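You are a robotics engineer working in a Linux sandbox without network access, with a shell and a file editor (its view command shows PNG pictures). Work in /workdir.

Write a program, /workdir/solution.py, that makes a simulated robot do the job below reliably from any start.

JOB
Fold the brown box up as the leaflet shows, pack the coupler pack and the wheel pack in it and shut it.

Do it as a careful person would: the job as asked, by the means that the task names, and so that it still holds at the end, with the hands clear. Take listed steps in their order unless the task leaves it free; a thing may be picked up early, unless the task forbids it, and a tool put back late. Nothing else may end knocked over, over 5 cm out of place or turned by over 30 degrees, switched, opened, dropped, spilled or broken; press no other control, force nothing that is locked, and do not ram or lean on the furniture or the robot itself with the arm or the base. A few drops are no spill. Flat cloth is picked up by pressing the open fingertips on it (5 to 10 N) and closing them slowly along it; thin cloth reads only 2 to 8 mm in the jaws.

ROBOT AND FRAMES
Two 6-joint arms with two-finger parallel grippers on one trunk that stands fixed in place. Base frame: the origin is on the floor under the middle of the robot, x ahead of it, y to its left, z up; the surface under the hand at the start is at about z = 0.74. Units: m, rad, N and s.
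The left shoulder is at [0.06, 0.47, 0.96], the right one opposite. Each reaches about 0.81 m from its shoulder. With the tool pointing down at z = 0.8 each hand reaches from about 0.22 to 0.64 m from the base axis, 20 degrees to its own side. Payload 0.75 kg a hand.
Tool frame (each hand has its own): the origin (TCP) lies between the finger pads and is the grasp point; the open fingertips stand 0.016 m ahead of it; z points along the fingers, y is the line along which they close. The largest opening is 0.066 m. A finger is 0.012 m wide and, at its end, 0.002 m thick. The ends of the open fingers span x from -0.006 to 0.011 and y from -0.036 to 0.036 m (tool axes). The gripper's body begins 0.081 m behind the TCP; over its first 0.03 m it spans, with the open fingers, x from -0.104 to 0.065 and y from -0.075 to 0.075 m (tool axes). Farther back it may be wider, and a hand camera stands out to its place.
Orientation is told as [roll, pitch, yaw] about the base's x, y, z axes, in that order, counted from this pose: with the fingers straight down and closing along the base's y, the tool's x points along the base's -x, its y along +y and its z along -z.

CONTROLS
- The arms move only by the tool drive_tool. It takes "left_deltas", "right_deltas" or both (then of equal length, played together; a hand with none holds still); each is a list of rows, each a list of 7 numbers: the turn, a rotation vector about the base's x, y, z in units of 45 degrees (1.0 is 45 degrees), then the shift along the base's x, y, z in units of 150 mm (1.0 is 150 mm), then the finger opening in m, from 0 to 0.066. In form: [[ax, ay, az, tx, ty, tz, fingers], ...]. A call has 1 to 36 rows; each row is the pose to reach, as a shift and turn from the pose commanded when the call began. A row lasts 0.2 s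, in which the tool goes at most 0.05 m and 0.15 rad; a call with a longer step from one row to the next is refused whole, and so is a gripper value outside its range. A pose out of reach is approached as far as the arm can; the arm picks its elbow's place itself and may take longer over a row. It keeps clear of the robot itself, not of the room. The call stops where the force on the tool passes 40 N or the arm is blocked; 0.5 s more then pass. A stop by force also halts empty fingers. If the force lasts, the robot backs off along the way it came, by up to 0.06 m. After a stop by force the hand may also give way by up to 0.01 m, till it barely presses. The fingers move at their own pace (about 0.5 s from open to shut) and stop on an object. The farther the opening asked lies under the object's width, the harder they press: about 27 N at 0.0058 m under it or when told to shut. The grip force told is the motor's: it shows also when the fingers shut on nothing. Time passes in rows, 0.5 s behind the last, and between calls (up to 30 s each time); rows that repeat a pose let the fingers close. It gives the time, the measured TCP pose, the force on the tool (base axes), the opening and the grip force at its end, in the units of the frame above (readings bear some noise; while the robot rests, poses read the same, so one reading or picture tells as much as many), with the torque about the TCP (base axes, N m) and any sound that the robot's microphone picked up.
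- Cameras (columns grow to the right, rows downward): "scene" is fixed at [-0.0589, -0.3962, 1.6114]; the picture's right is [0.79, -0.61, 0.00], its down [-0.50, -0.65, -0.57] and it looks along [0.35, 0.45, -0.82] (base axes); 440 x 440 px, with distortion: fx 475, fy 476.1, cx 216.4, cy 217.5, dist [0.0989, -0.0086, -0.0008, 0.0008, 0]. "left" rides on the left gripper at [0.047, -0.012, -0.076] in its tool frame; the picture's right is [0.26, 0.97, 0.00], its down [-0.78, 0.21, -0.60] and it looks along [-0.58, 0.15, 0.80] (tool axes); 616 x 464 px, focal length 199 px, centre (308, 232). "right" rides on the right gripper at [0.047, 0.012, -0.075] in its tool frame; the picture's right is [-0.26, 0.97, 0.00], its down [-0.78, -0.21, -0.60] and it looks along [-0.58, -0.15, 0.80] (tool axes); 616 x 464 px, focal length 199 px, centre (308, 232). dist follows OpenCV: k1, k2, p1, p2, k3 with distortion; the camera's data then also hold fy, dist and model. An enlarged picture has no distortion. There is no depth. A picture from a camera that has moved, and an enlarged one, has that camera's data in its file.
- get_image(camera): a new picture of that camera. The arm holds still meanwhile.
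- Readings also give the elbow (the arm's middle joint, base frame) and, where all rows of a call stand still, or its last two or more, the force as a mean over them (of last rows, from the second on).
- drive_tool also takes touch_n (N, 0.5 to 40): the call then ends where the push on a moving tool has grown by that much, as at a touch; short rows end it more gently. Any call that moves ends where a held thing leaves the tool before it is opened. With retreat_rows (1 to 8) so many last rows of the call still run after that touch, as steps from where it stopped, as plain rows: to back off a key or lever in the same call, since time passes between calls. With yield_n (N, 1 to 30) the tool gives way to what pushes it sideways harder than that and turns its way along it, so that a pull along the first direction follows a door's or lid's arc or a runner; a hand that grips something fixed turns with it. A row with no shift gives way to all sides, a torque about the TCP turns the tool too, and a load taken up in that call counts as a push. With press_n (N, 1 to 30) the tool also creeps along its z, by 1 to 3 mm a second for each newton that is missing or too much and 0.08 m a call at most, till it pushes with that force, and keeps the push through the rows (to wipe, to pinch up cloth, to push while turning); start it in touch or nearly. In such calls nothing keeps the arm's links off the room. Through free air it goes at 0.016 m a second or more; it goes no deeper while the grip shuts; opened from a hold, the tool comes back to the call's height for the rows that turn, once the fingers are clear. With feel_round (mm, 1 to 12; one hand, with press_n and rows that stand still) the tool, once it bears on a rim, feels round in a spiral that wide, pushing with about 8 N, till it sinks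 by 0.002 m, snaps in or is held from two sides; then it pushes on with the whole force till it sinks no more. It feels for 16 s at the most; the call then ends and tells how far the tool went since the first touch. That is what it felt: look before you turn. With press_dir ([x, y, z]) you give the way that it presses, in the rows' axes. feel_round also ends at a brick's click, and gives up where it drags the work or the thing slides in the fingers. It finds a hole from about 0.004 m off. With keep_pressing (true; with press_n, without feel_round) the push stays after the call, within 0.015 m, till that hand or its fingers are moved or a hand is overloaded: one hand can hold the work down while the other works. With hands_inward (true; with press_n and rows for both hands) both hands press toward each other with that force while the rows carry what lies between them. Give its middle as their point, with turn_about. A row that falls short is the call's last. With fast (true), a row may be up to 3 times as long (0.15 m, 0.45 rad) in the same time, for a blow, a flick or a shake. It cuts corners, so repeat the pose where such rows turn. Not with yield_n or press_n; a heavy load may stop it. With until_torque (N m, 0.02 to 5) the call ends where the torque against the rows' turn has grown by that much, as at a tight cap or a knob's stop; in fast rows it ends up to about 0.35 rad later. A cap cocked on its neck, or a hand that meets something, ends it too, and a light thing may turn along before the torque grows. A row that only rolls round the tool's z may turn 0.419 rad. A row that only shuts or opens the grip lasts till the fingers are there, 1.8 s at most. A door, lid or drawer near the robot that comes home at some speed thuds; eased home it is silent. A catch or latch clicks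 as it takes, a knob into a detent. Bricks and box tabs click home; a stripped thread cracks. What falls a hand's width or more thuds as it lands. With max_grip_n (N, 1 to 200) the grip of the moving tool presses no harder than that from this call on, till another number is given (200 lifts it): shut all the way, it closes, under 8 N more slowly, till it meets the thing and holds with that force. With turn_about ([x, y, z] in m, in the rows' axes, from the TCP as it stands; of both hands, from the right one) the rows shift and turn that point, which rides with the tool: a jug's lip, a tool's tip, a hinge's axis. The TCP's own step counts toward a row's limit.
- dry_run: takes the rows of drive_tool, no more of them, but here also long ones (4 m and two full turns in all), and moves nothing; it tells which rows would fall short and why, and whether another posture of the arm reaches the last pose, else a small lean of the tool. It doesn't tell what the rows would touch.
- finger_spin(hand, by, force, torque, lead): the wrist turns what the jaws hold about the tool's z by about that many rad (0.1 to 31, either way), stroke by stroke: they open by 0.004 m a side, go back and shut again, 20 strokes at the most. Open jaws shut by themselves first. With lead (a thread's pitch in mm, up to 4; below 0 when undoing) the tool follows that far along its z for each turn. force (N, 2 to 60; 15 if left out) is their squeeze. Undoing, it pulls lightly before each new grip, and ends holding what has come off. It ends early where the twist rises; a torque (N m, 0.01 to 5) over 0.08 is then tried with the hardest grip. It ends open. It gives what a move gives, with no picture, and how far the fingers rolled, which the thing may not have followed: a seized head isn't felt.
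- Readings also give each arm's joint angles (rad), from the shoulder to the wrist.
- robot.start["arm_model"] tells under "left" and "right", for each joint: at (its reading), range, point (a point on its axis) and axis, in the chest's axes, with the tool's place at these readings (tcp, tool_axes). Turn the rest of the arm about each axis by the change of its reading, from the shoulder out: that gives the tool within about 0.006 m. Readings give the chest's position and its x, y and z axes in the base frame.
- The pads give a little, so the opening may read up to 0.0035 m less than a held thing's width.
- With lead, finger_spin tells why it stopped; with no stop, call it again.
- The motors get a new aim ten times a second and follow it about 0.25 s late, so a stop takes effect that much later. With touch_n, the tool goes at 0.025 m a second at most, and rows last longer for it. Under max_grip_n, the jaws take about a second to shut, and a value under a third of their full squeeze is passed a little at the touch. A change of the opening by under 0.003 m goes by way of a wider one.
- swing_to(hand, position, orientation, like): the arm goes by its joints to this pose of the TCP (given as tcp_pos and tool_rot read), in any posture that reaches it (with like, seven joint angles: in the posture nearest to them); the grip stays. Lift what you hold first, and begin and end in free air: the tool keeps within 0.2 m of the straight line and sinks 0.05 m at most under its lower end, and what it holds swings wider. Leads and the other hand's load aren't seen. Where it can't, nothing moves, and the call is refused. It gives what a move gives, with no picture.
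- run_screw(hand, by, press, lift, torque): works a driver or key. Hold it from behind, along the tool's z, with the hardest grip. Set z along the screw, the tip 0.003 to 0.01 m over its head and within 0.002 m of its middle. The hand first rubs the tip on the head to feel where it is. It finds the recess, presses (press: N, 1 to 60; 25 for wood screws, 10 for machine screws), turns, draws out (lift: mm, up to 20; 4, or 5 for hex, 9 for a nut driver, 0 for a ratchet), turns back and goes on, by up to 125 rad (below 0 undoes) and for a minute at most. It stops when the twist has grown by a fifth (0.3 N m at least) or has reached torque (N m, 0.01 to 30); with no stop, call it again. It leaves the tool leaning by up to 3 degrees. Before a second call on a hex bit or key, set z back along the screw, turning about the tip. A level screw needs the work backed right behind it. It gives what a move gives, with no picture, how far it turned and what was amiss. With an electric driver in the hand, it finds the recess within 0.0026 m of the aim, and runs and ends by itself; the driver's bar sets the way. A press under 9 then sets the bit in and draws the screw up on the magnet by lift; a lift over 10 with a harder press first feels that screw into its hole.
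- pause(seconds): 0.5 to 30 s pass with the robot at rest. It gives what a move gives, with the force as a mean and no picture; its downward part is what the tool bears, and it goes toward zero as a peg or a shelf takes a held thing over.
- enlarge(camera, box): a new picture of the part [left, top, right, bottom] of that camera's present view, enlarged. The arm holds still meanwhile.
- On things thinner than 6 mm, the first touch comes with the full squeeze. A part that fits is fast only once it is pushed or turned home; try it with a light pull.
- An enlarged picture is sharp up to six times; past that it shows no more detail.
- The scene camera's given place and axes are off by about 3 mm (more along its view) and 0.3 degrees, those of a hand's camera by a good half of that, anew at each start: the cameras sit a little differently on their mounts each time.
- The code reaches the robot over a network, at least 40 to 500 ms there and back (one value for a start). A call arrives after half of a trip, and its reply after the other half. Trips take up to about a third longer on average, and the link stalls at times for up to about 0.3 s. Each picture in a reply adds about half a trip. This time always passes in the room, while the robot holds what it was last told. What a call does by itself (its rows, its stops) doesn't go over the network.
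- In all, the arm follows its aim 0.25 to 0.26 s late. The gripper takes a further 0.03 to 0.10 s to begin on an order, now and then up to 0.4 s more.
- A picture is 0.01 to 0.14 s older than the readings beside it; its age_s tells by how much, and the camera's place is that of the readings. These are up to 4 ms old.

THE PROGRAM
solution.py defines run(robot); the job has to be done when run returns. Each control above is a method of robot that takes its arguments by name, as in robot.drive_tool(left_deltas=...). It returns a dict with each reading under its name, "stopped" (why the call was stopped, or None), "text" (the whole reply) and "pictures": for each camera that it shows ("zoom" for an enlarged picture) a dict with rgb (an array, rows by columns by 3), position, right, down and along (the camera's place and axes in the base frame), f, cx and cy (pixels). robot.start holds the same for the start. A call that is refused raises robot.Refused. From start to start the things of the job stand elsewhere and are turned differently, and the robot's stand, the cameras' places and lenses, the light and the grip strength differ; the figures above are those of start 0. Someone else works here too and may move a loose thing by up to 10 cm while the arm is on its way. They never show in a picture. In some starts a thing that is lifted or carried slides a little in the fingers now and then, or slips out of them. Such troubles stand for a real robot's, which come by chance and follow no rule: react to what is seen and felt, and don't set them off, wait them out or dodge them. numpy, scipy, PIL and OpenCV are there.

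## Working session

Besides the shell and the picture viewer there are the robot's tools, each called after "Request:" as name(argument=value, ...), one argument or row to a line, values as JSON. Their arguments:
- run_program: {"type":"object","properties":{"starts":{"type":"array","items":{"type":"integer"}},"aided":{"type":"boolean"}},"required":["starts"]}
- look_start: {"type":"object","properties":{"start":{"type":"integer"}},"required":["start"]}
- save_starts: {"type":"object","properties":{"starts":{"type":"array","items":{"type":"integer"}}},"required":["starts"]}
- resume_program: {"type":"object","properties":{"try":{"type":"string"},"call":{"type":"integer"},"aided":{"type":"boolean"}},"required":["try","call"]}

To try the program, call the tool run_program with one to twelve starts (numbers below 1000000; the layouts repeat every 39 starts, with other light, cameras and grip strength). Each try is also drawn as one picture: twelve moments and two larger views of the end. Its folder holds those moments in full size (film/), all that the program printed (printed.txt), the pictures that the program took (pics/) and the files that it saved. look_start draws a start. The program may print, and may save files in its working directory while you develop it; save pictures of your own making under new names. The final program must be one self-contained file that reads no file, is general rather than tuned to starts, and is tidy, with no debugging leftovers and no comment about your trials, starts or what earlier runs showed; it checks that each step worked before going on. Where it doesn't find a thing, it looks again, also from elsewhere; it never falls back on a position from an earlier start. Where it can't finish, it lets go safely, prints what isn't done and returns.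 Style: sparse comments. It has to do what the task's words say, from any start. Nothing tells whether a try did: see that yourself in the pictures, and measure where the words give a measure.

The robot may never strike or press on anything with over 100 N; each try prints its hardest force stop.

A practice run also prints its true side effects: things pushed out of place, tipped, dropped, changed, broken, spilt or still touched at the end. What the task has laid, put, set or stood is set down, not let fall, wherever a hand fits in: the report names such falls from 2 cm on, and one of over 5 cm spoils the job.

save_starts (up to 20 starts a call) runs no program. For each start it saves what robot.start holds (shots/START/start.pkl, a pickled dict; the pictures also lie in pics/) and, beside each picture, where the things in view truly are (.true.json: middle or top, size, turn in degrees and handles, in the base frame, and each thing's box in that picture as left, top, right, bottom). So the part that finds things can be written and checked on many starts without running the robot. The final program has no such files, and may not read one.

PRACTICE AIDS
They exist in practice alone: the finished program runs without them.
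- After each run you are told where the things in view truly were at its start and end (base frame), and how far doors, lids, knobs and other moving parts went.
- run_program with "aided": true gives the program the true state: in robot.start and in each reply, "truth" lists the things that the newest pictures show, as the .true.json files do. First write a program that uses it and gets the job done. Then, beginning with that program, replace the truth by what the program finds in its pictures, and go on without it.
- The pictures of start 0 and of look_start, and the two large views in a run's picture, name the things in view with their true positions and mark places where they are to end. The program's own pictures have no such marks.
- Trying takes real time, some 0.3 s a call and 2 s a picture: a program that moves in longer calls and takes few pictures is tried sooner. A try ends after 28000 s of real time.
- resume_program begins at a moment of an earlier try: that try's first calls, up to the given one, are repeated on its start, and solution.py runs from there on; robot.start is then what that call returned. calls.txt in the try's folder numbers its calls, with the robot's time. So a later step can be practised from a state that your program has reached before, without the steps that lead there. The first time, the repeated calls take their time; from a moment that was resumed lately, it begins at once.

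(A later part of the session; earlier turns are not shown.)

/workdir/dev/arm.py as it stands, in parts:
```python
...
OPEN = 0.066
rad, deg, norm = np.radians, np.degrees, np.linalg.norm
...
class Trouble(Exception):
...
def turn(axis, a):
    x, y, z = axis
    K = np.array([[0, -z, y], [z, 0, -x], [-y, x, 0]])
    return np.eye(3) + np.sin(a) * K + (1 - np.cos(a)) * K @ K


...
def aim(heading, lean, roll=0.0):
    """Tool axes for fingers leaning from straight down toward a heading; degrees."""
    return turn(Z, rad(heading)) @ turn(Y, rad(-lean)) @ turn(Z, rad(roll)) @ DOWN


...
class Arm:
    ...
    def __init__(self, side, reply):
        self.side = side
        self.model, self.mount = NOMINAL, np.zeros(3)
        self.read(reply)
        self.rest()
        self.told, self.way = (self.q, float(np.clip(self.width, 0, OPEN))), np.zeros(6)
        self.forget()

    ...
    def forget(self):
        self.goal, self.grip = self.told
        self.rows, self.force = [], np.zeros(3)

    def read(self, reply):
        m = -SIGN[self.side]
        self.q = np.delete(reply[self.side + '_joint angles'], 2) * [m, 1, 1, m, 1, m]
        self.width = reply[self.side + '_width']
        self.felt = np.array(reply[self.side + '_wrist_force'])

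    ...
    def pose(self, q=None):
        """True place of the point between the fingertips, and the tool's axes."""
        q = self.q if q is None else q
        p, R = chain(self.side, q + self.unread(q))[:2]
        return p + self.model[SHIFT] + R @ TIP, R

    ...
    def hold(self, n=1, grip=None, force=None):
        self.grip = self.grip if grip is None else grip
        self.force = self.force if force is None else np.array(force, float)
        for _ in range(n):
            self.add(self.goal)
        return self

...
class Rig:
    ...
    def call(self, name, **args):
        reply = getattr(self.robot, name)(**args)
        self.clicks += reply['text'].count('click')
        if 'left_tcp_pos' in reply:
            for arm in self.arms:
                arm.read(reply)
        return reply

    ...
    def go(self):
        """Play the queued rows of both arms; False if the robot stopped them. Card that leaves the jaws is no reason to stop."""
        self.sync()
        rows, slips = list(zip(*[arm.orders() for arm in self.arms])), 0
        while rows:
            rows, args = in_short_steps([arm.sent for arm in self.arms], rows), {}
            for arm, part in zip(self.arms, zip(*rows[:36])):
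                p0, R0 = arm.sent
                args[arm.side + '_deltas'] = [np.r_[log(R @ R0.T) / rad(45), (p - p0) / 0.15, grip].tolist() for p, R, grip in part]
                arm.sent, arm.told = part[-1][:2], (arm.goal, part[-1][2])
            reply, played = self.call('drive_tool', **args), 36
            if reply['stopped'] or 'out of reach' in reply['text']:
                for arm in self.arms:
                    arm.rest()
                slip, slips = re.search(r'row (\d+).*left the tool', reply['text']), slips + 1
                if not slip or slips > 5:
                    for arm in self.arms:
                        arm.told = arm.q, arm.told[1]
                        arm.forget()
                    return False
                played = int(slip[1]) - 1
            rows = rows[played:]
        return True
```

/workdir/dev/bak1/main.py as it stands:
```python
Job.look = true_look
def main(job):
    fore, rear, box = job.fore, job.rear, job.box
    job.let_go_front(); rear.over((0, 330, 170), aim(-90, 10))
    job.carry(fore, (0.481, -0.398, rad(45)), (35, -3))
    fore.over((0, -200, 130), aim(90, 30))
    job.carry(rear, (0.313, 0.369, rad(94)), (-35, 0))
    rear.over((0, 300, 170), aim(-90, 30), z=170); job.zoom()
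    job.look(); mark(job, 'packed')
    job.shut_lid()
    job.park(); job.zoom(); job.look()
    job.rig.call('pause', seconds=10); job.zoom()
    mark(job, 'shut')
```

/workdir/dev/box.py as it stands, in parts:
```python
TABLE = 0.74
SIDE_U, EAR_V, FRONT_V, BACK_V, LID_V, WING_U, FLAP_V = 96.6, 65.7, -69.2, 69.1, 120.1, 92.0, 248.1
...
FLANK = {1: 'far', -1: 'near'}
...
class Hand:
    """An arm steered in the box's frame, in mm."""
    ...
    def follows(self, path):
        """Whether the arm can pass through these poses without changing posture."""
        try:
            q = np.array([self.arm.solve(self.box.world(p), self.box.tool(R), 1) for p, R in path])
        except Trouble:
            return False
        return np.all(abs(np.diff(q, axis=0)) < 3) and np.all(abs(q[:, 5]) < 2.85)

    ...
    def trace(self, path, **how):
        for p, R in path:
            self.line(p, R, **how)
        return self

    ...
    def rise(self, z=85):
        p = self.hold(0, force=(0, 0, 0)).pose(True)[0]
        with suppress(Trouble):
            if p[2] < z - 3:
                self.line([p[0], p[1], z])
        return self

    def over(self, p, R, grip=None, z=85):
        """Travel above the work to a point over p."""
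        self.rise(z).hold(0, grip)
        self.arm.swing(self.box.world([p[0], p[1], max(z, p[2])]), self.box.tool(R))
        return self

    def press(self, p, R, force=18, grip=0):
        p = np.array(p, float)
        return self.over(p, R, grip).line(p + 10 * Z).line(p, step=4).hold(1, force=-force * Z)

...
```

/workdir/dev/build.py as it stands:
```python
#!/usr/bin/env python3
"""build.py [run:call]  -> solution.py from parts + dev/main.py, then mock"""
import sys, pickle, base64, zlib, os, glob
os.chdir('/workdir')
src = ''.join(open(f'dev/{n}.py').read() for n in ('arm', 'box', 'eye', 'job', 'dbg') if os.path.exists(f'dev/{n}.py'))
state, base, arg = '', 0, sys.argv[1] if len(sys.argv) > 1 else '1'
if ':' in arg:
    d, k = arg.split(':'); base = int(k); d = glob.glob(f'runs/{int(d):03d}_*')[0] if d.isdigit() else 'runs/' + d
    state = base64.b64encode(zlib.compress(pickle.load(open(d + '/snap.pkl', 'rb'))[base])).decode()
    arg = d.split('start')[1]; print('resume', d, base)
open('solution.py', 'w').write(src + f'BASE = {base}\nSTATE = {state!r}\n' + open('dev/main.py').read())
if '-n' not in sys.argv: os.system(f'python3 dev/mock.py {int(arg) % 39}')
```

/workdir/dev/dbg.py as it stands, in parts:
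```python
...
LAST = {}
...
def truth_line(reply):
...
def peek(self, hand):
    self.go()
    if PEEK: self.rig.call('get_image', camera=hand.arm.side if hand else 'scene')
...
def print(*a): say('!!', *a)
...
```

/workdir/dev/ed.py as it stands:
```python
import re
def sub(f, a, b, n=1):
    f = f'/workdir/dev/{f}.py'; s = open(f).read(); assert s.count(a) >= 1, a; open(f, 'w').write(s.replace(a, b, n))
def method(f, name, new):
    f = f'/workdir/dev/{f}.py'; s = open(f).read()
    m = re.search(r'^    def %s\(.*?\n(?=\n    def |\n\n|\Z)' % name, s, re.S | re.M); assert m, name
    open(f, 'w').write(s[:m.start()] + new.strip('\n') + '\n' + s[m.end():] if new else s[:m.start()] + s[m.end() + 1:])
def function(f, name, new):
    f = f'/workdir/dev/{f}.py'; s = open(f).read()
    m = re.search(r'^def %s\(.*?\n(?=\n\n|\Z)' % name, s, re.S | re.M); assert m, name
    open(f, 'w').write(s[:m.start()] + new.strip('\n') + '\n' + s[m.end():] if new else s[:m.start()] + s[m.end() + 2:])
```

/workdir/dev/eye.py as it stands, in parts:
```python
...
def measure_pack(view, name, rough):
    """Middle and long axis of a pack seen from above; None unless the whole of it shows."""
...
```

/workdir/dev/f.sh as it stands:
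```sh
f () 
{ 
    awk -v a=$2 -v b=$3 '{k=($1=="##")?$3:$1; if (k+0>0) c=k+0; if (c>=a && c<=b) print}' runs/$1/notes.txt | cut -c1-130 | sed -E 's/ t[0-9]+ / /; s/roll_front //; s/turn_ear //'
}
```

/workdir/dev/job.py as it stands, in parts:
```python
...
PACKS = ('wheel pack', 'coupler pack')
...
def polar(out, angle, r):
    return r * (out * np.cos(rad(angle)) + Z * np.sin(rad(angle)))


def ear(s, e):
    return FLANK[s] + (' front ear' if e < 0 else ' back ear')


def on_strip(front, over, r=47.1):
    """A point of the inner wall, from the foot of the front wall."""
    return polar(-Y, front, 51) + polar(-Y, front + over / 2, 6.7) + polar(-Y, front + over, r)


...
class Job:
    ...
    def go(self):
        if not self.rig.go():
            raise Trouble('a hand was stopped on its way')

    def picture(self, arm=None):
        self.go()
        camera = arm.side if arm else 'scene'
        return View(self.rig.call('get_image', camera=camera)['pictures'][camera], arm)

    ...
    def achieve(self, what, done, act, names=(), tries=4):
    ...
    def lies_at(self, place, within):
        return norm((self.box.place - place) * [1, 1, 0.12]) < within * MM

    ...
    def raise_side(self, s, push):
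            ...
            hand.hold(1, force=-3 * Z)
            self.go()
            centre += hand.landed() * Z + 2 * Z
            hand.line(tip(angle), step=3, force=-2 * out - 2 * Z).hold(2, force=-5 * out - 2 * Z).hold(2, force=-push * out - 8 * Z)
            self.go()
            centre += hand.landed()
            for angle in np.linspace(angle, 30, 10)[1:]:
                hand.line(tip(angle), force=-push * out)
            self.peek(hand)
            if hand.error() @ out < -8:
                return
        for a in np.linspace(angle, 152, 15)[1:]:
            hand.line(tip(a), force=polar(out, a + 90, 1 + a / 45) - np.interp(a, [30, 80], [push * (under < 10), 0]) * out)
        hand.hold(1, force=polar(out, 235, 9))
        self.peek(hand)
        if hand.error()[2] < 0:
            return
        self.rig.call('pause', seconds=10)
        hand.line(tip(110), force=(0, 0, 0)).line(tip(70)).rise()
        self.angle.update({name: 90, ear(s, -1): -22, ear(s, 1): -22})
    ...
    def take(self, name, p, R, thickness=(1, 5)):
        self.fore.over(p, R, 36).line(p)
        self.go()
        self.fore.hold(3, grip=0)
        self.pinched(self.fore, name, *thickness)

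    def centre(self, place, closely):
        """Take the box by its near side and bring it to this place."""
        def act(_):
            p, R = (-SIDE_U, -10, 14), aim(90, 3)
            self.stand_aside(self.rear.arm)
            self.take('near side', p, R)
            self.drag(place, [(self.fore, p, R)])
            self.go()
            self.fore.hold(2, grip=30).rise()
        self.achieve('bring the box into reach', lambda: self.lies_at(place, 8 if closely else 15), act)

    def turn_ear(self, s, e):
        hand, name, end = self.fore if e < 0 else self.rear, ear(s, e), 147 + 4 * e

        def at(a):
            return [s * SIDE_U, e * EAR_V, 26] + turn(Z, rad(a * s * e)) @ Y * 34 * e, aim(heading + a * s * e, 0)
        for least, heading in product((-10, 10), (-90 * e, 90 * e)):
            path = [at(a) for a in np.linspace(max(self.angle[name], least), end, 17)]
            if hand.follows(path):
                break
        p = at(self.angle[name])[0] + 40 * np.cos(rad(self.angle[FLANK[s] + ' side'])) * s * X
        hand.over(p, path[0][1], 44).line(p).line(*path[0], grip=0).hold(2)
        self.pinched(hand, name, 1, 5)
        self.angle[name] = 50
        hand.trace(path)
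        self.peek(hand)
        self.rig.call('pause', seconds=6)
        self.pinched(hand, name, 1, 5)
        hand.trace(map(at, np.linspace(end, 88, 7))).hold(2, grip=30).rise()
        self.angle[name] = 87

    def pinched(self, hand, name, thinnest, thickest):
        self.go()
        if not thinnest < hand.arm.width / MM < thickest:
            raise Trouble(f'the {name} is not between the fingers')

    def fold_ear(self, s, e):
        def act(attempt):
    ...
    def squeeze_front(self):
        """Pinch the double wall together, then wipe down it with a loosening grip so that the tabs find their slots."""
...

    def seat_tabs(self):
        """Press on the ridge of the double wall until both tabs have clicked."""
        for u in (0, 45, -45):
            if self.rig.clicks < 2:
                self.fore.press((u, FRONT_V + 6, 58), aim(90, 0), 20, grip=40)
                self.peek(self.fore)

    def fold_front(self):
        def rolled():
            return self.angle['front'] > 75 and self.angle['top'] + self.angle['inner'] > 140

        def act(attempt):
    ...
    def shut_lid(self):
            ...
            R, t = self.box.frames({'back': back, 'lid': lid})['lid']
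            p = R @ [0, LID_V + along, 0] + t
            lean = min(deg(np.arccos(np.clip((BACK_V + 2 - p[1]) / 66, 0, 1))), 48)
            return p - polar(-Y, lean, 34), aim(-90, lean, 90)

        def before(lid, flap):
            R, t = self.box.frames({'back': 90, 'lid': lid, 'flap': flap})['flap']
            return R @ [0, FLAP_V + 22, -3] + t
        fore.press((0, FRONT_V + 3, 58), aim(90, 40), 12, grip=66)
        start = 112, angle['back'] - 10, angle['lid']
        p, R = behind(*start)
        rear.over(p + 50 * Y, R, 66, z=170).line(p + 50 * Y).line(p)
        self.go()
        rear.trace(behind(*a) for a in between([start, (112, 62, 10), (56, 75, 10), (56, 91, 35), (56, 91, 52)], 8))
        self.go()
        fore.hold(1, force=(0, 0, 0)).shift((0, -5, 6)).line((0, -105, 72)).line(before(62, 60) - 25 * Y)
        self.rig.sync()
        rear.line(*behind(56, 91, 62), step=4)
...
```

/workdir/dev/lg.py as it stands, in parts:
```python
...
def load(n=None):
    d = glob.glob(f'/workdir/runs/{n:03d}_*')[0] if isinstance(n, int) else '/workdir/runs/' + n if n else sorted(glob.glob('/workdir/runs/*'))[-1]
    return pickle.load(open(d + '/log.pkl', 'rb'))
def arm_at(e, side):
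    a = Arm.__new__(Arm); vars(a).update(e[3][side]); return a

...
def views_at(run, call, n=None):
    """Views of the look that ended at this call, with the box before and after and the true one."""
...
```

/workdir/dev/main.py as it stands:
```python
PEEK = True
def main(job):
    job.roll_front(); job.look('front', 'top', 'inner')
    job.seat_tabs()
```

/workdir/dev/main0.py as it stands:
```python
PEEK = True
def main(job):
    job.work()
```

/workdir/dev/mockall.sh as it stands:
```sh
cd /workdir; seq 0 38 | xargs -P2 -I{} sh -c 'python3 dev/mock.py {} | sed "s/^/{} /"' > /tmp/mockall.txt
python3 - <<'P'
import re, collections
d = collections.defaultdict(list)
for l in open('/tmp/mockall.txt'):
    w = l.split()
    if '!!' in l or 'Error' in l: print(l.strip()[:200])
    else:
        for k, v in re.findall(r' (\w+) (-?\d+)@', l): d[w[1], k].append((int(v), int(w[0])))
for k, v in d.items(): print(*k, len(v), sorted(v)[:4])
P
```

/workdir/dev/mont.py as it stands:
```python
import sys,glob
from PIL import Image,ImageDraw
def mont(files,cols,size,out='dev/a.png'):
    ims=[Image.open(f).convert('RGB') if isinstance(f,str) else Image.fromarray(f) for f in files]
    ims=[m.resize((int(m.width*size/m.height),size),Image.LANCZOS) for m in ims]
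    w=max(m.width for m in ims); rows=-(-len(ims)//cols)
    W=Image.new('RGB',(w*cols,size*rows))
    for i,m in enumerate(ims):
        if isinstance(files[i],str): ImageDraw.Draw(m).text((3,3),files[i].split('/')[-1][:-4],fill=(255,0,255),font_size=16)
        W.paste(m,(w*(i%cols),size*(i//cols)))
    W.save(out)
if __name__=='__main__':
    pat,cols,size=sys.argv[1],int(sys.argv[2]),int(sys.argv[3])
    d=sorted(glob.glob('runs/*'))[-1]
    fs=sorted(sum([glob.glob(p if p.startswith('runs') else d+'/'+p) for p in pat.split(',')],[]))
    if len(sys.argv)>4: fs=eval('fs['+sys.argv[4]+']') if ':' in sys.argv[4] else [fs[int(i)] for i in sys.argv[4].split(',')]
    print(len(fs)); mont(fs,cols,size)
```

Request:
resume_program(
  try="054_start16",
  call=127,
  aided=true,
)

```text
start 16: the program ran to its end; ended at 465 s after 30 calls; force stops 0; side effects: spares box roll is still touched; picture: runs/055_start16/film.png
truly, at the start (base frame, m): brown box middle [0.446, -0.029, 0.741], turned 1.0 degrees; coupler pack middle [0.525, 0.347, 0.748], turned 39.0 degrees; brown box inside top [0.446, -0.028, 0.743], turned 1.0 degrees; wheel pack middle [0.381, -0.305, 0.748], turned 77.0 degrees; brown box left front ear middle [0.325, -0.127, 0.741], turned to -0.0 degrees (shut 90.0, open 0.0); brown box left lid wing middle [0.331, 0.156, 0.741], turned to 0.0 degrees (shut 90.0, open 0.0); brown box left back ear middle [0.322, 0.063, 0.741], turned to 0.0 degrees (shut 90.0, open 0.0); brown box left side middle [0.323, -0.032, 0.741], turned to 0.0 degrees (shut 90.0, open 0.0); brown box front wall middle [0.447, -0.124, 0.741], turned to -0.0 degrees (shut 90.0, open 0.0); brown box lid middle [0.442, 0.155, 0.741], turned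 to -0.0 degrees (shut 90.0, open 0.0); brown box wall top middle [0.448, -0.153, 0.741], turned to -0.0 degrees (shut 90.0, open 0.0); brown box back wall middle [0.444, 0.065, 0.741], turned to -0.0 degrees (shut 90.0, open 0.0); brown box inner wall middle [0.448, -0.181, 0.741], turned to -0.0 degrees (shut 90.0, open 0.0); brown box lid flap middle [0.441, 0.24, 0.741], turned to 0.0 degrees (shut 90.0, open 0.0); brown box right lid wing middle [0.553, 0.16, 0.741], turned to 0.0 degrees (shut 90.0, open 0.0); brown box right front ear middle [0.569, -0.122, 0.741], turned to -0.0 degrees (shut 90.0, open 0.0)
truly, at the end (base frame, m): brown box middle [0.374, -0.016, 0.742], turned -4.0 degrees; coupler pack middle [0.525, 0.347, 0.748], turned 39.0 degrees; brown box inside top [0.374, -0.015, 0.743], turned -4.0 degrees; wheel pack middle [0.381, -0.305, 0.748], turned 77.0 degrees; brown box wall top middle [0.37, -0.082, 0.793], turned to 87.4 degrees (shut 90.0, open 0.0); brown box inner wall middle [0.37, -0.078, 0.768], turned to 91.8 degrees (shut 90.0, open 0.0); brown box front wall middle [0.369, -0.086, 0.767], turned to 89.4 degrees (shut 90.0, open 0.0); brown box right side middle [0.47, -0.023, 0.767], turned to 90.2 degrees (shut 90.0, open 0.0); brown box left side middle [0.278, -0.01, 0.767], turned to 90.2 degrees (shut 90.0, open 0.0); brown box left back ear middle [0.311, 0.054, 0.767], turned to 89.5 degrees (shut 90.0, open 0.0); brown box right back ear middle [0.446, 0.046, 0.767], turned to 86.7 degrees (shut 90.0, open 0.0); brown box back wall middle [0.38, 0.078, 0.742], turned to -0.4 degrees (shut 90.0, open 0.0); brown box lid middle [0.386, 0.168, 0.742], turned to -0.0 degrees (shut 90.0, open 0.0); brown box lid flap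 middle [0.392, 0.252, 0.742], turned to 0.3 degrees (shut 90.0, open 0.0); brown box right lid wing middle [0.497, 0.163, 0.742], turned to 0.3 degrees (shut 90.0, open 0.0); brown box left lid wing middle [0.276, 0.178, 0.742], turned to 0.3 degrees (shut 90.0, open 0.0)
truly, parts that move: brown box left front ear turns from 90 (shut) to 0 (open) degrees: -0 at the start, -63.1 to 143.6 on the way, 89.6 at the end; brown box left lid wing turns from 90 (shut) to 0 (open) degrees: 0 at the start, 0 to 0.3 on the way, 0.3 at the end; brown box left back ear turns from 90 (shut) to 0 (open) degrees: 0 at the start, -63 to 152 on the way, 89.5 at the end; brown box left side turns from 90 (shut) to 0 (open) degrees: 0 at the start, 0 to 156.1 on the way, 90.2 at the end; brown box front wall turns from 90 (shut) to 0 (open) degrees: -0 at the start, -4.4 to 90.5 on the way, 89.4 at the end; brown box lid turns from 90 (shut) to 0 (open) degrees: -0 at the start, -0.3 to 2.4 on the way, -0 at the end; brown box wall top turns from 90 (shut) to 0 (open) degrees: -0 at the start, -0.3 to 97.5 on the way, 87.4 at the end; brown box back wall turns from 90 (shut) to 0 (open) degrees: -0 at the start, -3.3 to 1.2 on the way, -0.4 at the end
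```

```bash
cd /workdir; cat > dev/fr.py <<'E'
import sys; sys.path.insert(0,'/workdir/dev')
from lg import *
run=sys.argv[1]; L=load(run); a0,a1=[int(x) for x in sys.argv[2:4]] if len(sys.argv)>2 else (0,999)
b=None; line=''
for k,e in enumerate(L):
    if e[2].get('truth'):
        truth_line(e[2]); b=LAST.get('box')
        if line and a0<=k<=a1: print(line,'|',*[f'{b.angle[n]:.1f}' for n in ('front','top','inner')],f"tab w {on_strip(b.angle['front'],0,0)[1]*0+polar(-Y,b.angle['front'],51)[1]+polar(-Y,b.angle['front']+b.angle['top'],6.7)[1]+polar(-Y,b.angle['front']+b.angle['top']+b.angle['inner'],50)[1]:.2f}", f't{b.tilt}' if b.tilt else ''); line=''
    elif e[0]=='drive_tool' and b:
        if line and a0<=k<=a1: print(line)
        a=arm_at(e,'right' if b.mirror>0 else 'left'); h=Hand(a,b); o=arm_at(e,'left' if b.mirror>0 else 'right')
        R=h.pose()[1]
        line=f"{k+1} {h.pose()[0]-FRONT_V*Y} lean {deg(R[1,2]):.1f} F {a.felt.round()} w{a.width*1000:.1f}/{e[2][a.side+'_grasp_force']:.0f} oF {o.felt[2]:.0f} "+'click '*e[2]['text'].count('click')
E
python3 dev/fr.py 055_start16
```

```text
(no output)
```

```bash
cd /workdir; sed -i "s/if e\[2\].get('truth'):/if e[2]['pictures']:/" dev/fr.py; python3 dev/fr.py 055_start16; echo; python3 dev/fr.py 054_start9 176 283 | grep -v 'w[3-6][0-9]\.' | head -24
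```

```text
5 [ 4.7 18.3 43.9] lean 15.3 F [-6. -8.  4.] w48.0/1 oF 21  | 88.9 76.9 21.8 tab w 55.08 
7 [ 4.3 17.4 34.6] lean 5.3 F [-5. -8.  7.] w40.8/0 oF 20  | 87.8 97.0 23.7 tab w 48.66 
9 [ 3.5 13.  25.5] lean 3.7 F [4. 4. 0.] w30.9/1 oF 3 
10 [ 2.5 13.2 16.9] lean 3.1 F [-2. -3.  7.] w30.9/1 oF 19  | 88.7 97.5 56.1 tab w 28.75 
12 [ 1.2 11.8  7. ] lean 2.3 F [-6. -5.  5.] w30.9/1 oF 19  | 88.8 97.2 62.1 tab w 24.24 
14 [ 5.   2.2 11.7] lean 3.0 F [ 6. 10. -8.] w8.4/33 oF 4  | 89.9 71.0 109.1 tab w 6.24 t1
16 [ 1.8  4.  11.7] lean 2.6 F [ 4.  5. -6.] w9.0/10 oF 3  | 89.9 71.7 108.4 tab w 6.27 t1
18 [1.2 4.6 7.2] lean 2.3 F [-2. -2. 11.] w9.0/9 oF 3  | 89.8 76.0 104.3 tab w 6.23 
20 [0.  4.4 1.8] lean 1.9 F [ 2.  4. 10.] w13.2/6 oF 2  | 89.6 77.2 101.8 tab w 7.39 
22 [0.5 7.4 1.6] lean 1.8 F [-1. -0. 10.] w26.1/0 oF 2  | 89.6 77.5 101.5 tab w 7.40 
24 [ 3.5  9.3 74.1] lean 2.8 F [-0. -1. -5.] w26.4/0 oF 2  | 89.6 77.6 101.4 tab w 7.40 
26 [ -6.9 -51.4 261. ] lean 12.1 F [7. 8. 1.] w66.0/0 oF 0  | 89.6 77.7 101.3 tab w 7.40 
29 [ 6.3  5.3 53.4] lean -0.5 F [ 1.  0. 18.] w39.9/0 oF -4 click click  | 89.4 86.9 92.3 tab w 7.37 

188 [-9.7  2.8  9.5] lean 2.4 F [ 9. 14. -7.] w8.5/26 oF 21  | 90.0 68.9 111.1 tab w 6.25 
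190 [-8.3  1.7  8.3] lean 2.4 F [-1.  3. 14.] w8.4/27 oF 18  | 90.0 69.3 110.8 tab w 6.18 
192 [-5.9  6.3 74. ] lean 3.1 F [ 2.  1. -5.] w25.6/0 oF 21  | 52.0 52.7 65.5 tab w 19.57 
208 [-9.5  2.5  9.2] lean 2.5 F [ 7. 13. -5.] w8.5/26 oF 18  | 90.0 69.0 111.1 tab w 6.17 
210 [-8.5  3.   9. ] lean 2.6 F [ 0.  2. 15.] w8.5/26 oF 16  | 90.0 69.3 110.8 tab w 6.18 
212 [-5.9  7.2 72.6] lean 2.8 F [ 0.  0. -5.] w26.6/0 oF 21  | 52.1 52.6 65.6 tab w 19.66 
218 [-98.4  62.1  14.8] lean 3.5 F [0. 0. 7.] w1.9/26 oF 1 
219 [-93.2  55.3  15. ] lean 3.4 F [ 4. 11. -5.] w1.9/26 oF 0 
220 [-91.3  54.7  88.1] lean 3.4 F [-0. -0. -5.] w29.8/0 oF 0 
235 [-8.8  3.3  9.7] lean 2.4 F [  8.  14. -12.] w8.5/26 oF 21  | 90.0 68.9 111.1 tab w 6.25 
237 [-8.9  2.4  9.1] lean 2.8 F [-1.  2. 17.] w8.5/26 oF 20  | 90.0 69.3 110.7 tab w 6.27 
239 [-8.1  6.8 73.6] lean 3.3 F [-0.  1. -5.] w25.5/0 oF 22  | 52.1 52.5 65.6 tab w 19.63 
255 [-8.3  3.   9.2] lean 2.7 F [  8.  14. -10.] w8.5/25 oF 19  | 90.0 69.0 111.0 tab w 6.25 
257 [-8.5  3.2  9.5] lean 2.8 F [ 1.  7. 17.] w8.5/26 oF 16  | 90.0 69.3 110.8 tab w 6.18 
259 [-8.4  6.1 73.7] lean 3.3 F [ 0.  0. -4.] w25.5/0 oF 21  | 52.1 52.5 65.6 tab w 19.63 
275 [-8.8  3.3  8.5] lean 2.7 F [ 8. 16. -7.] w8.5/26 oF 19  | 90.0 69.0 111.1 tab w 6.17 
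277 [-9.   2.6  8. ] lean 3.0 F [ 2.  8. 14.] w8.5/26 oF 16  | 90.0 69.3 110.7 tab w 6.27 
279 [-7.9  6.5 74.5] lean 3.2 F [ 1.  1. -5.] w25.5/0 oF 19  | 52.2 52.6 65.7 tab w 19.77 
```

```bash
cd /workdir; . dev/f.sh; f 054_start57 88 132 | cut -c1-125; echo; f 054_start15 82 125 | cut -c1-125
```

```text
88 raise_side r: e 0,6,8 F -15,-12,18 w66.0/0
  89 pic r 411 -13 -2.1 ns=147 nfe=-26 nbe=-26
91 achieve r: e -2,6,4 F 1,1,-5 w65.8/0
## look 94 at 415 -7 -1.9 err 6.5 2.7 0.1 q0.88/2 ns=94 nfe=-36 nbe=-35
95 act l: e 2,0,1 F 4,-1,21 w66.0/0 r: e -2,-1,0 F 7,8,2 w65.8/0
97 r: e 23,-20,5 F -3,-28,13 w13.5/31
  98 pic r 419 -2 -0.3 fs=87 ns=94 nfe=94
!! While trying to turn in the near front ear: the near front ear is not between the fingers.
100 let_go l: e 3,-30,-59 F -1,-0,0 w66.0/0 !! stopped in row 3 (left hand): the force on the tool passed its limit at 40 N (
101 let_go l: e -1,3,-1 F 6,-3,-6 w66.0/0 r: e -1,2,2 F -0,0,-4 w27.9/0
## look 104 at 374 31 37.9 err 7.8 2.1 0.1 q0.90/2 nfe=61(94)
105 take l: e -3,3,-2 F 6,-1,1 w66.0/0 r: e -2,3,-1 F 1,1,4 w35.8/0
106 take r: e -3,3,-2 F -1,-3,7 w1.9/32
107 act r: e 2,0,0 F -6,-10,1 w1.9/31
108 achieve r: e 2,-0,0 F 0,-0,-5 w29.8/0
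## look 111 at 419 -12 0.6 err 7.0 2.5 0.2 q0.91/2
112 act l: e 2,3,1 F -4,2,21 w65.7/0 r: e -0,-2,-1 F 7,7,2 w65.8/0
113 r: e 4,5,16 F 3,2,-0 w0.0/24
!! While trying to turn in the near front ear: the near front ear is not between the fingers.
114 let_go l: e 1,1,-0 F 7,-3,-4 w66.0/0
115 let_go l: e -0,2,0 F 7,-3,-4 w66.0/0 r: e 0,2,2 F -0,0,-5 w18.0/0
## look 118 at 416 -13 -0.6 err 6.6 3.0 0.2 q0.90/2 nfe=55(94)
119 act l: e 2,1,0 F -2,5,27 w66.0/0 r: e 2,-1,3 F 3,1,-3 w65.7/0
120 r: e -1,1,6 F 6,8,-3 w0.0/24
!! While trying to turn in the near front ear: the near front ear is not between the fingers.
121 let_go l: e -0,2,-1 F 4,-2,-4 w66.0/0
122 let_go l: e -1,3,-1 F 7,-3,-4 w66.0/0 r: e -0,1,0 F 1,1,-5 w18.0/0
## look 125 at 418 -14 -0.5 err 7.2 2.8 0.2 q0.90/2
126 act l: e 1,0,1 F -0,2,20 w65.5/0 r: e 0,-1,6 F -1,0,-3 w65.7/0
127 r: e 0,-1,5 F 6,6,-4 w0.0/24
!! While trying to turn in the near front ear: the near front ear is not between the fingers.
128 let_go l: e -0,-0,1 F 7,-3,-5 w66.0/0
129 let_go l: e -2,1,1 F 6,-3,-4 w66.0/0 r: e 0,0,-0 F 0,-1,-5 w18.0/0
## look 132 at 419 -14 -0.7 err 7.0 2.7 0.1 q0.90/2
!! Traceback run:1361 main:1371 work:1238 fold_ear:948 achieve:821 | Trouble('could not turn in the near front ear')

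82 achieve r: e -1,2,0 F -0,-1,-5 w65.8/0
## look 85 at 396 -4 7.6 err 0.9 0.2 -0.0 q0.82/2 ns=94 nfe=-37 nbe=-36
86 act l: e -0,0,-0 F -5,3,22 w65.0/0 r: e -2,-2,-0 F 1,2,-2 w65.8/0
87 r: e 1,3,6 F -9,-10,14 w2.0/26
88 r: e 23,-20,3 F -1,-25,11 w14.6/27
  89 pic r 398 -2 8.1 fs=89 nfe=94
!! While trying to turn in the near front ear: the near front ear is not between the fingers.
91 let_go l: e -0,-0,-0 F 7,-3,-5 w65.5/0
92 let_go l: e -0,1,0 F 6,-3,-4 w65.5/0 r: e 1,2,1 F 1,-0,-5 w24.4/0
## look 95 at 347 30 35.6 err 3.0 -0.5 -0.1 q0.86/2 ffe=-26(-13) nfe=66(94)
96 take l: e -1,-1,-0 F 7,-2,2 w65.5/0 r: e -1,2,1 F 1,3,2 w35.8/0
97 take r: e -1,1,-1 F 2,2,9 w2.0/27
98 act r: e 1,1,-0 F -5,-6,1 w2.0/27
99 achieve r: e 2,-0,2 F -1,-2,-5 w30.0/0
## look 102 at 396 -13 9.3 err 1.4 0.6 -0.0 q0.82/2
103 take l: e -0,0,-1 F 8,-2,2 w65.5/0 r: e 0,1,1 F 2,2,3 w35.8/0
104 take r: e -1,-0,-1 F -0,-2,6 w2.0/27
105 act r: e 0,1,1 F -6,-9,2 w2.0/27
106 achieve r: e 2,0,3 F -1,0,-4 w30.0/0
## look 109 at 396 -12 9.1 err 1.4 0.3 0.0 q0.82/2
110 take l: e -0,2,-2 F 6,-2,1 w65.5/0 r: e 1,1,2 F 2,2,3 w35.8/0
111 take r: e 0,1,1 F 0,2,10 w2.0/28
112 act r: e 0,1,1 F -6,-10,1 w2.0/27
113 achieve r: e 2,2,3 F -1,-1,-5 w30.0/0
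## look 116 at 400 -11 10.0 err 0.9 0.3 -0.0 q0.76/2 ffe=-26(-3) nfe=66(55)
117 act l: e -0,1,0 F -6,3,21 w65.0/0 r: e -0,-1,1 F 4,4,-1 w65.8/0
118 r: e 6,2,8 F 9,7,0 w2.0/27
119 r: e 4,5,7 F 5,10,8 w2.0/27
  120 pic r 400 -11 9.9 fs=92 nfe=143 nbe=-34
122 achieve r: e 3,0,1 F -0,-1,-4 w30.0/0
## look 125 at 400 -9 9.7 err 1.2 0.7 0.0 q0.78/2 nfe=99(84)
```

```bash
cd /workdir; . dev/f.sh; f 054_start15 241 290 | cut -c1-125; echo; f 054_start29 244 270 | cut -c1-125; echo; f 054_start3 236 270
```

```text
## look 241 at 363 -14 -2.7 err 2.0 0.3 0.0 q0.90/2 back=30 flap=71(67)
242 locate l: e -1,1,-2 F 6,-2,1 w65.8/0 r: e 0,0,-1 F 10,2,-1 w66.1/0
  243 pic r 361 -14 -3.0 
244 carry r: e 0,-1,-0 F 2,0,4 w66.1/0
  245 pic r 360 -14 -2.7 
246 carry r: e 1,-1,-0 F 1,0,8 w49.0/27
247 carry r: e 25,-395,54 F 1,0,1 w0.0/21 BRANCH !! stopped in row 8 (right hand): the held thing left the tool; the commande
248 carry l: e -3,2,-1 F 2,-1,-1 w65.8/0 r: e -2,-1,0 F 2,2,2 w0.0/22
!! While trying to pack the wheel pack: the wheel pack is not between the fingers.
249 let_go l: e 1,2,-0 F -4,1,-5 w65.8/0
250 let_go l: e 0,1,1 F -2,1,-4 w65.8/0 r: e -2,-0,2 F -1,-1,-4 w17.9/0
## look 253 at 362 -14 -2.7 err 1.8 0.2 0.0 q0.90/2
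254 locate l: e -1,1,0 F 7,-2,1 w65.8/0 r: e -1,-2,-2 F 9,-0,-1 w65.5/0
  255 pic r 361 -14 -3.0 
256 carry r: e -1,-1,-2 F 1,1,4 w65.5/0
  257 pic r 360 -14 -2.7 
258 carry r: e -0,-1,-2 F -2,1,3 w0.0/18
!! While trying to pack the wheel pack: the wheel pack is not between the fingers.
259 let_go l: e -0,2,1 F -3,1,-6 w65.8/0
260 let_go l: e 0,2,2 F -4,1,-5 w65.8/0 r: e 1,-1,-2 F -1,0,-6 w17.9/0
## look 263 at 362 -14 -2.7 err 1.8 0.3 0.0 q0.90/2
264 locate l: e -1,2,-1 F 7,-2,1 w65.8/0 r: e -1,-1,-1 F 9,1,-0 w65.8/0
  265 pic r 361 -14 -3.0 
266 carry r: e -2,-0,-0 F -1,1,3 w65.8/0
  267 pic r 361 -14 -3.0 
268 carry r: e -1,-1,-0 F 7,1,11 w49.0/26
269 carry r: e 1,1,1 F 2,3,3 w49.0/26
270 carry r: e 1,1,4 F -0,-2,11 w49.0/27
  271 pic r 361 -14 -2.7 
273 achieve r: e 0,-0,-1 F 8,3,3 w66.1/0
## look 276 at 362 -14 -2.7 err 1.9 0.5 0.0 q0.90/2
277 locate l: e 1,2,-2 F 7,-4,1 w65.8/0 r: e 0,1,-3 F 9,2,1 w66.1/0
  278 pic l 361 -14 -2.7 fs=92
279 carry l: e 0,1,-1 F 3,0,4 w65.8/0
  280 pic l 361 -14 -2.7 ns=88
281 carry l: e 0,1,-2 F 2,-0,6 w48.2/27
283 carry l: e -1,2,-2 F 0,-1,6 w48.2/27
  284 pic l 361 -14 -2.7 fs=90 ns=90
286 achieve l: e -0,1,-1 F 7,-3,3 w66.1/0
## look 289 at 362 -14 -2.7 err 1.8 0.6 0.0 q0.89/2
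290 shut_lid l: e 0,1,-0 F -6,2,5 w66.1/0 r: e -0,-5,-10 F 1,0,11 w65.8/0

## look 244 at 364 -15 -3.6 err -2.8 1.3 0.3 q0.88/2 back=30 flap=67
245 locate l: e -1,1,-1 F 7,-2,2 w65.9/0 r: e 1,1,-1 F 8,3,-1 w66.1/0
  246 pic r 367 -17 -3.9 fs=92
247 carry r: e 0,-2,1 F 1,0,3 w66.1/0
  248 pic r 367 -17 -3.9 
249 carry r: e -1,-2,-2 F 2,-0,2 w0.0/26
!! While trying to pack the wheel pack: the wheel pack is not between the fingers.
250 let_go l: e 0,2,-0 F -3,0,-5 w65.9/0
251 let_go l: e -0,2,2 F -3,1,-5 w65.9/0 r: e 0,-2,-0 F -1,-1,-6 w18.0/0
## look 254 at 364 -15 -3.6 err -2.4 1.5 0.3 q0.89/2
255 locate l: e -1,1,-2 F 6,-2,1 w65.9/0 r: e 0,-0,-2 F 10,2,-1 w65.9/0
  256 pic r 367 -17 -3.9 fs=92
257 locate r: e 1,-0,-1 F 7,3,-0 w65.9/0
  258 pic r 367 -17 -3.9 fs=90
259 carry r: e 0,0,-1 F 2,1,5 w65.9/0
  260 pic r 367 -17 -3.9 
261 carry r: e -0,-0,-1 F 2,1,7 w49.0/34
262 carry r: e -0,1,1 F 3,3,2 w49.0/33
263 carry r: e -1,-0,-1 F -2,-5,5 w49.0/33
  264 pic r 367 -17 -4.0 
266 achieve r: e 1,-1,-1 F 7,3,3 w65.9/0
## look 269 at 364 -15 -3.6 err -2.6 1.1 0.3 q0.88/2
270 locate l: e 2,0,-0 F -9,3,-2 w65.9/0 r: e -1,0,-2 F 6,3,1 w65.9/0

## look 236 at 368 -15 -2.4 err -0.2 3.2 0.1 q0.83/2
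237 shut_lid l: e 4,34,-1 F 2,-1,0 w65.5/0 r: e -2,-5,-10 F -2,-1,0 w65.9/0 !! stopped in row 27 (left hand): the force on th
!! While trying to shut the lid: a hand was stopped on its way.
238 let_go l: e -2,2,-0 F 0,-1,-5 w66.0/0 r: e -1,-1,-1 F 1,0,4 w65.9/0
239 let_go l: e -0,2,2 F 4,2,-4 w66.0/0 r: e -2,-0,-0 F 5,5,-4 w65.9/0
## look 242 at 368 -15 -2.4 err -0.0 3.2 0.0 q0.83/2
243 shut_lid l: e 5,31,-0 F -0,-2,0 w65.8/0 r: e -1,-4,-9 F -2,-1,2 w65.8/0 !! stopped in row 27 (left hand): the force on th
!! While trying to shut the lid: a hand was stopped on its way.
244 let_go l: e -1,2,1 F 3,-1,-6 w66.0/0 r: e 0,0,0 F -1,-1,6 w65.8/0
245 let_go l: e -2,2,2 F 1,-0,-4 w66.0/0 r: e 0,1,-1 F 6,5,-4 w65.9/0
## look 248 at 368 -14 -2.3 err -0.2 3.4 0.0 q0.82/2
249 shut_lid l: e 5,38,-1 F 0,-2,1 w65.6/0 r: e -2,-4,-10 F -2,-2,1 w65.8/0 !! stopped in row 27 (left hand): the force on th
!! While trying to shut the lid: a hand was stopped on its way.
250 let_go l: e 0,2,1 F 4,-1,-6 w66.0/0 r: e 2,-1,0 F -1,-1,5 w65.9/0
251 let_go l: e -0,2,1 F 4,-0,-4 w66.0/0 r: e 0,1,-0 F 7,6,-4 w65.9/0
## look 254 at 368 -14 -2.3 err -0.2 3.4 -0.0 q0.81/2
255 shut_lid l: e 1,4,-0 F -8,13,15 w65.9/0 r: e -4,-9,-18 F 1,0,2 w65.9/0
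256 shut_lid l: e 1,-0,3 F -5,6,4 w66.0/0
257 shut_lid l: e 1,-1,3 F -5,6,4 w66.0/0 r: e -1,0,-1 F -1,-1,-5 w65.9/0
  258 pic r 369 -21 -2.6 ns=88 fbe=90 back=90 lid=58
259 shut_lid r: e 1,2,0 F -6,-10,3 w65.9/0
  260 pic r 369 -21 -2.5 ns=90 flap=118
261 shut_lid l: e 2,0,5 F -4,8,5 w66.0/0 r: e -0,2,-0 F 2,-1,3 w65.9/0
  262 pic r 369 -21 -2.5 back=89 lid=73
263 shut_lid l: e -2,1,-1 F -7,8,7 w66.0/0 r: e -0,1,-0 F 6,5,-6 w65.9/0
  264 pic r 368 -20 -2.5 lid=93 flap=87
265 shut_lid r: e -4,-4,-9 F 3,4,12 w66.0/0
  266 pic r 368 -20 -2.5 back=90
## look 270 at 368 -18 -2.6 err -0.1 2.8 0.1 q0.84/2 back=89 lid=89(93) fw=68(92) nw=71(89) flap=103(86)
## DONE
```

```bash
cd /workdir; cat dev/mont.py; ls runs/054_start15/pics | grep png | tail -32 | tr '\n' ' '; grep -n 'look 2[0-3]' runs/054_start3/notes.txt | cut -c1-120; grep -n 'look 1[79]' runs/054_start3/notes.txt | cut -c1-120
```

```text
import sys,glob
from PIL import Image,ImageDraw
def mont(files,cols,size,out='dev/a.png'):
    ims=[Image.open(f).convert('RGB') if isinstance(f,str) else Image.fromarray(f) for f in files]
    ims=[m.resize((int(m.width*size/m.height),size),Image.LANCZOS) for m in ims]
    w=max(m.width for m in ims); rows=-(-len(ims)//cols)
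    W=Image.new('RGB',(w*cols,size*rows))
    for i,m in enumerate(ims):
        if isinstance(files[i],str): ImageDraw.Draw(m).text((3,3),files[i].split('/')[-1][:-4],fill=(255,0,255),font_size=16)
        W.paste(m,(w*(i%cols),size*(i//cols)))
    W.save(out)
if __name__=='__main__':
    pat,cols,size=sys.argv[1],int(sys.argv[2]),int(sys.argv[3])
    d=sorted(glob.glob('runs/*'))[-1]
    fs=sorted(sum([glob.glob(p if p.startswith('runs') else d+'/'+p) for p in pat.split(',')],[]))
    if len(sys.argv)>4: fs=eval('fs['+sys.argv[4]+']') if ':' in sys.argv[4] else [fs[int(i)] for i in sys.argv[4].split(',')]
    print(len(fs)); mont(fs,cols,size)
260_right.png 265_left.png 271_left.png 272_right.png 277_left.png 283_left.png 284_right.png 286_right.png 288_right.png 296_left.png 297_right.png 299_right.png 301_right.png 307_left.png 308_right.png 310_right.png 312_right.png 316_right.png 320_left.png 321_right.png 324_left.png 326_left.png 330_left.png 334_left.png 335_right.png 340_right.png 342_right.png 344_right.png 346_right.png 348_right.png 351_left.png 352_right.png 5:## look 23 t29 at 354 -52 -12.9 err -0.6 4.0 -0.1 q0.99/2
138:## look 210 t556 at 367 -14 -2.5 err -0.4 3.4 0.1 q0.84/2 back=26 flap=72(68)
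148:## look 223 t587 at 368 -15 -2.4 err -0.1 3.3 0.1 q0.82/2
158:## look 236 t617 at 368 -15 -2.4 err -0.2 3.2 0.1 q0.83/2
114:## look 176 t436 at 370 -12 -3.6 err -0.4 4.2 0.0 q0.82/2 back=38
130:## look 199 t524 at 370 -12 -3.2 err -0.3 3.4 0.0 q0.87/2 nw=90 flap=-10
```

```bash
cd /workdir; python3 - <<'E'
import sys; sys.path.insert(0,'dev')
from mont import mont
d='runs/054_start15/pics/'
mont([d+n+'.png' for n in '288_right 299_right 301_right 312_right 316_right 330_left'.split()],3,330)
E
```

```text
(no output)
```

View /workdir/dev/a.png

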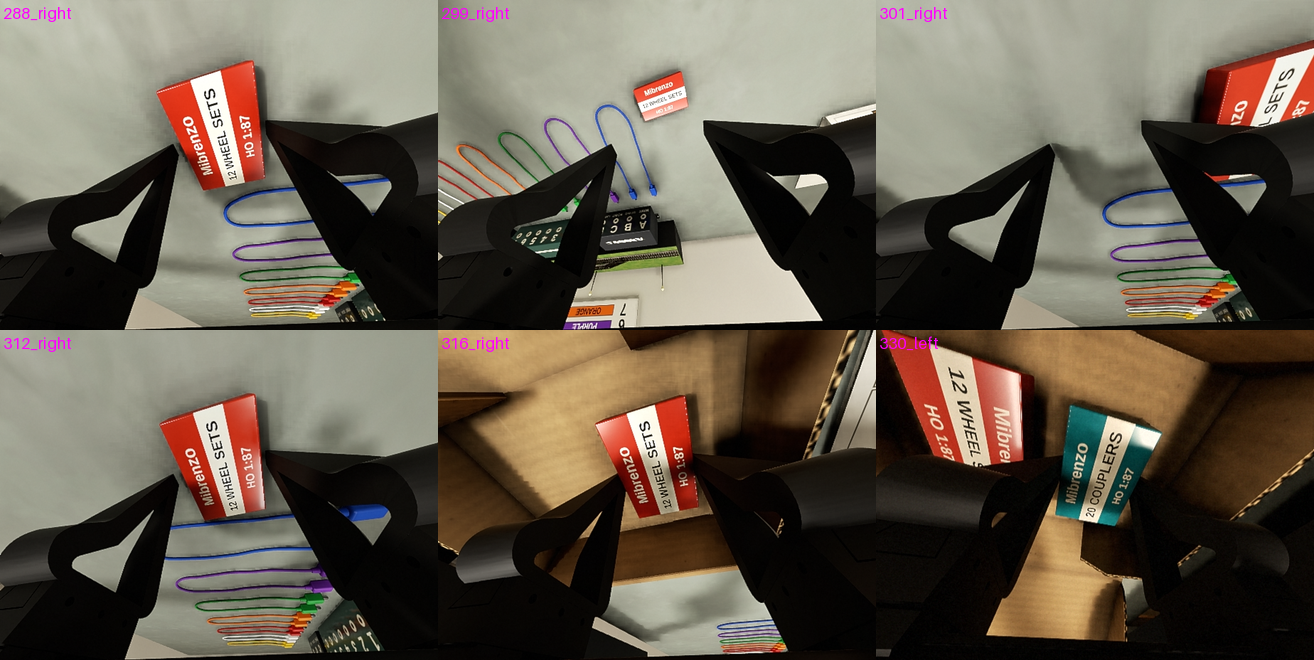

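```bash
cd /workdir/dev; cat > /tmp/e.py <<'E'
from ed import *
method('job', 'turn_ear', '''
    def turn_ear(self, s, e):
        """Pinch an ear from above and bend it well inward, lifting it clear of the floor."""
        hand, name, end, height = self.fore if e < 0 else self.rear, ear(s, e), 147 + 4 * e, 26

        def at(a, lift=3):
            hinge = [s * SIDE_U, e * EAR_V, height + lift * np.sin(rad(a))]
            return hinge + turn(Z, rad(a * s * e)) @ Y * 34 * e, aim(heading + a * s * e, 0)
        for least, heading in product((-10, 10), (-90 * e, 90 * e)):
            sweep = np.linspace(max(self.angle[name], least), end, 17)
            if hand.follows(map(at, sweep)):
                break
        p, R = at(sweep[0], 0)
        now = at(self.angle[name], 0)[0] + 40 * np.cos(rad(self.angle[FLANK[s] + ' side'])) * s * X
        hand.over(now, R, 60).line(now).line(p)
        self.go()
        hand.hold(3, grip=0)
        self.pinched(hand, name, 1, 5)
        height, self.angle[name] = hand.pose()[0][2], 55
        hand.trace(map(at, sweep))
        self.peek(hand)
        self.pinched(hand, name, 1, 5)
        self.rig.call('pause', seconds=6)
        hand.trace(map(at, np.linspace(end, 88, 7))).hold(2, grip=30).rise()
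        self.angle[name] = 87
''')
sub('job', """        self.achieve('bring the box into reach', lambda: self.lies_at(place, 8 if closely else 15), act)""",
 """        limits = iter((8 if closely else 15, 15, 15, 20, 20))
        self.achieve('bring the box into reach', lambda: self.lies_at(place, next(limits)), act)""")
sub('arm', """        self.told, self.way = (self.q, float(np.clip(self.width, 0, OPEN))), np.zeros(6)
""", """        self.told, self.way = (self.q, OPEN), np.zeros(6)
""")
sub('arm', """        self.goal, self.grip = self.told
""", """        self.told = self.goal, self.grip = self.q, self.told[1]
""")
sub('arm', """                        arm.told = arm.q, arm.told[1]
""", "")
method('job', 'seat_tabs', '''
    def seat_tabs(self):
        """Press on the ridge of the double wall until both tabs have clicked; else squeeze it again."""
        for u in (0, 45, -45):
            self.fore.press((u, FRONT_V + 6, 58), aim(90, 0), 20, grip=40)
            self.peek(self.fore)
            if self.rig.clicks >= 2:
                return
        self.take('front wall', (0, FRONT_V + 5, 13), aim(90, 0, -90), (6, 18))
        self.squeeze_front()
''')
sub('job', "fore.press((0, FRONT_V + 3, 58), aim(90, 40), 12, grip=66)", "fore.press((0, FRONT_V + 11, 56), aim(90, 40), 12, grip=66)")
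sub('job', "start = 112, angle['back'] - 10, angle['lid']", "start = 112, max(angle['back'] + angle['lid'] - 10, 21), 0")
sub('job', """        self.peek(hand)
        hand.hold(3, grip=0)
        self.pinched(hand, name, 43, 53)
""", """        found = measure_pack(self.picture(hand.arm), name, spot)
        if not found or norm(found[0] - spot) > 0.012:
            raise Trouble(f'the {name} has moved')
        hand.hold(3, grip=0)
        self.pinched(hand, name, 43, 53)
""")
E
PYTHONPATH=. python3 /tmp/e.py; cat > /tmp/a.py <<'E'
import sys; sys.path.insert(0,'/workdir/dev')
from lg import *
for d in sorted(glob.glob('/workdir/runs/05[134]_*')):
    run=d.split('/')[-1]; N=open(d+'/notes.txt').read().split('\n'); L=load(run); o=[]
    for l,m in zip(N,N[1:]):
        if ' carry ' in l and ' w6' in l[-12:] and ' pic ' in m:
            c=int(m.split()[0]); v,=views_at(run,c,1); p=v.arm.pose()[0]*[1,1,0]+TABLE*Z
            f=[measure_pack(v,n,p) for n in PACKS]
            o.append(f'{c}:'+str([((x[0]-p)[:2]*1000).round() for x in f if x]).replace('array',''))
    if o: print(run,*o)
E
python3 /tmp/a.py
```

```text
051_start1 189:[([-0.,  0.])] 201:[([ 2., -1.])]
051_start15 22:[([-0., -2.])]
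051_start2 214:[([ 1., -2.])] 226:[([2., 3.])]
053_start0 217:[([2., 2.])] 230:[([-2., -2.])]
053_start15 22:[([ 0., -1.])] 268:[([5., 3.])] 281:[([-0., -2.])]
053_start7 22:[([-1., -2.])] 232:[([-1.,  1.])] 245:[([1., 1.])]
053_start9 22:[([-1., -3.])]
054_start15 22:[([ 0., -1.])] 245:[([3., 2.])] 257:[] 267:[([4., 1.])] 280:[([ 0., -1.])]
054_start22 216:[([-1., -1.])] 228:[([1., 2.])]
054_start29 248:[] 260:[([1., 2.])] 273:[([ 0., -3.])]
054_start3 214:[([3., 3.])] 227:[([ 1., -4.])]
054_start4 22:[([ 2., -0.])]
054_start9 22:[([-1., -3.])]
```

```bash
cd /workdir; cp dev/main0.py dev/main.py; python3 dev/build.py 1; sh dev/mockall.sh | tail -n +6| head -40; python3 dev/build.py 1 -n
```

```text
fold_side/raise_side:883 hands -6@13/15
fold_front/roll_front:991 hands -4@4/5
fold_front/roll_front:996 hands -3@0/1
fold_lid/raise_back:1085 hands -4@15/36
fold_lid/let_go_front:1056 hands -4@0/24
 mock 574 s
fold_side/slide:851 sing 1 [(-4, 5)]
fold_side/slide:814 sing 1 [(-4, 5)]
fold_ear/centre:910 platform 3 [(-4, 9), (-4, 15), (-3, 35)]
fold_ear/centre:814 platform 3 [(-4, 9), (-4, 15), (-3, 35)]
fold_lid/fold_wing:1099 platform 2 [(-1, 9), (-1, 15)]
fold_side/raise_side:870 leaf 1 [(-1, 15)]
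fold_ear/turn_ear:929 leaf 1 [(-9, 15)]
fold_ear/turn_ear:931 leaf 1 [(-3, 15)]
fold_ear/turn_ear:934 leaf 1 [(-3, 15)]
fold_lid/fold_wing:1099 sing 1 [(-2, 15)]
fold_lid/let_go_front:1056 sing 1 [(-2, 15)]
pack:814 stretch 1 [(-1, 35)]
```

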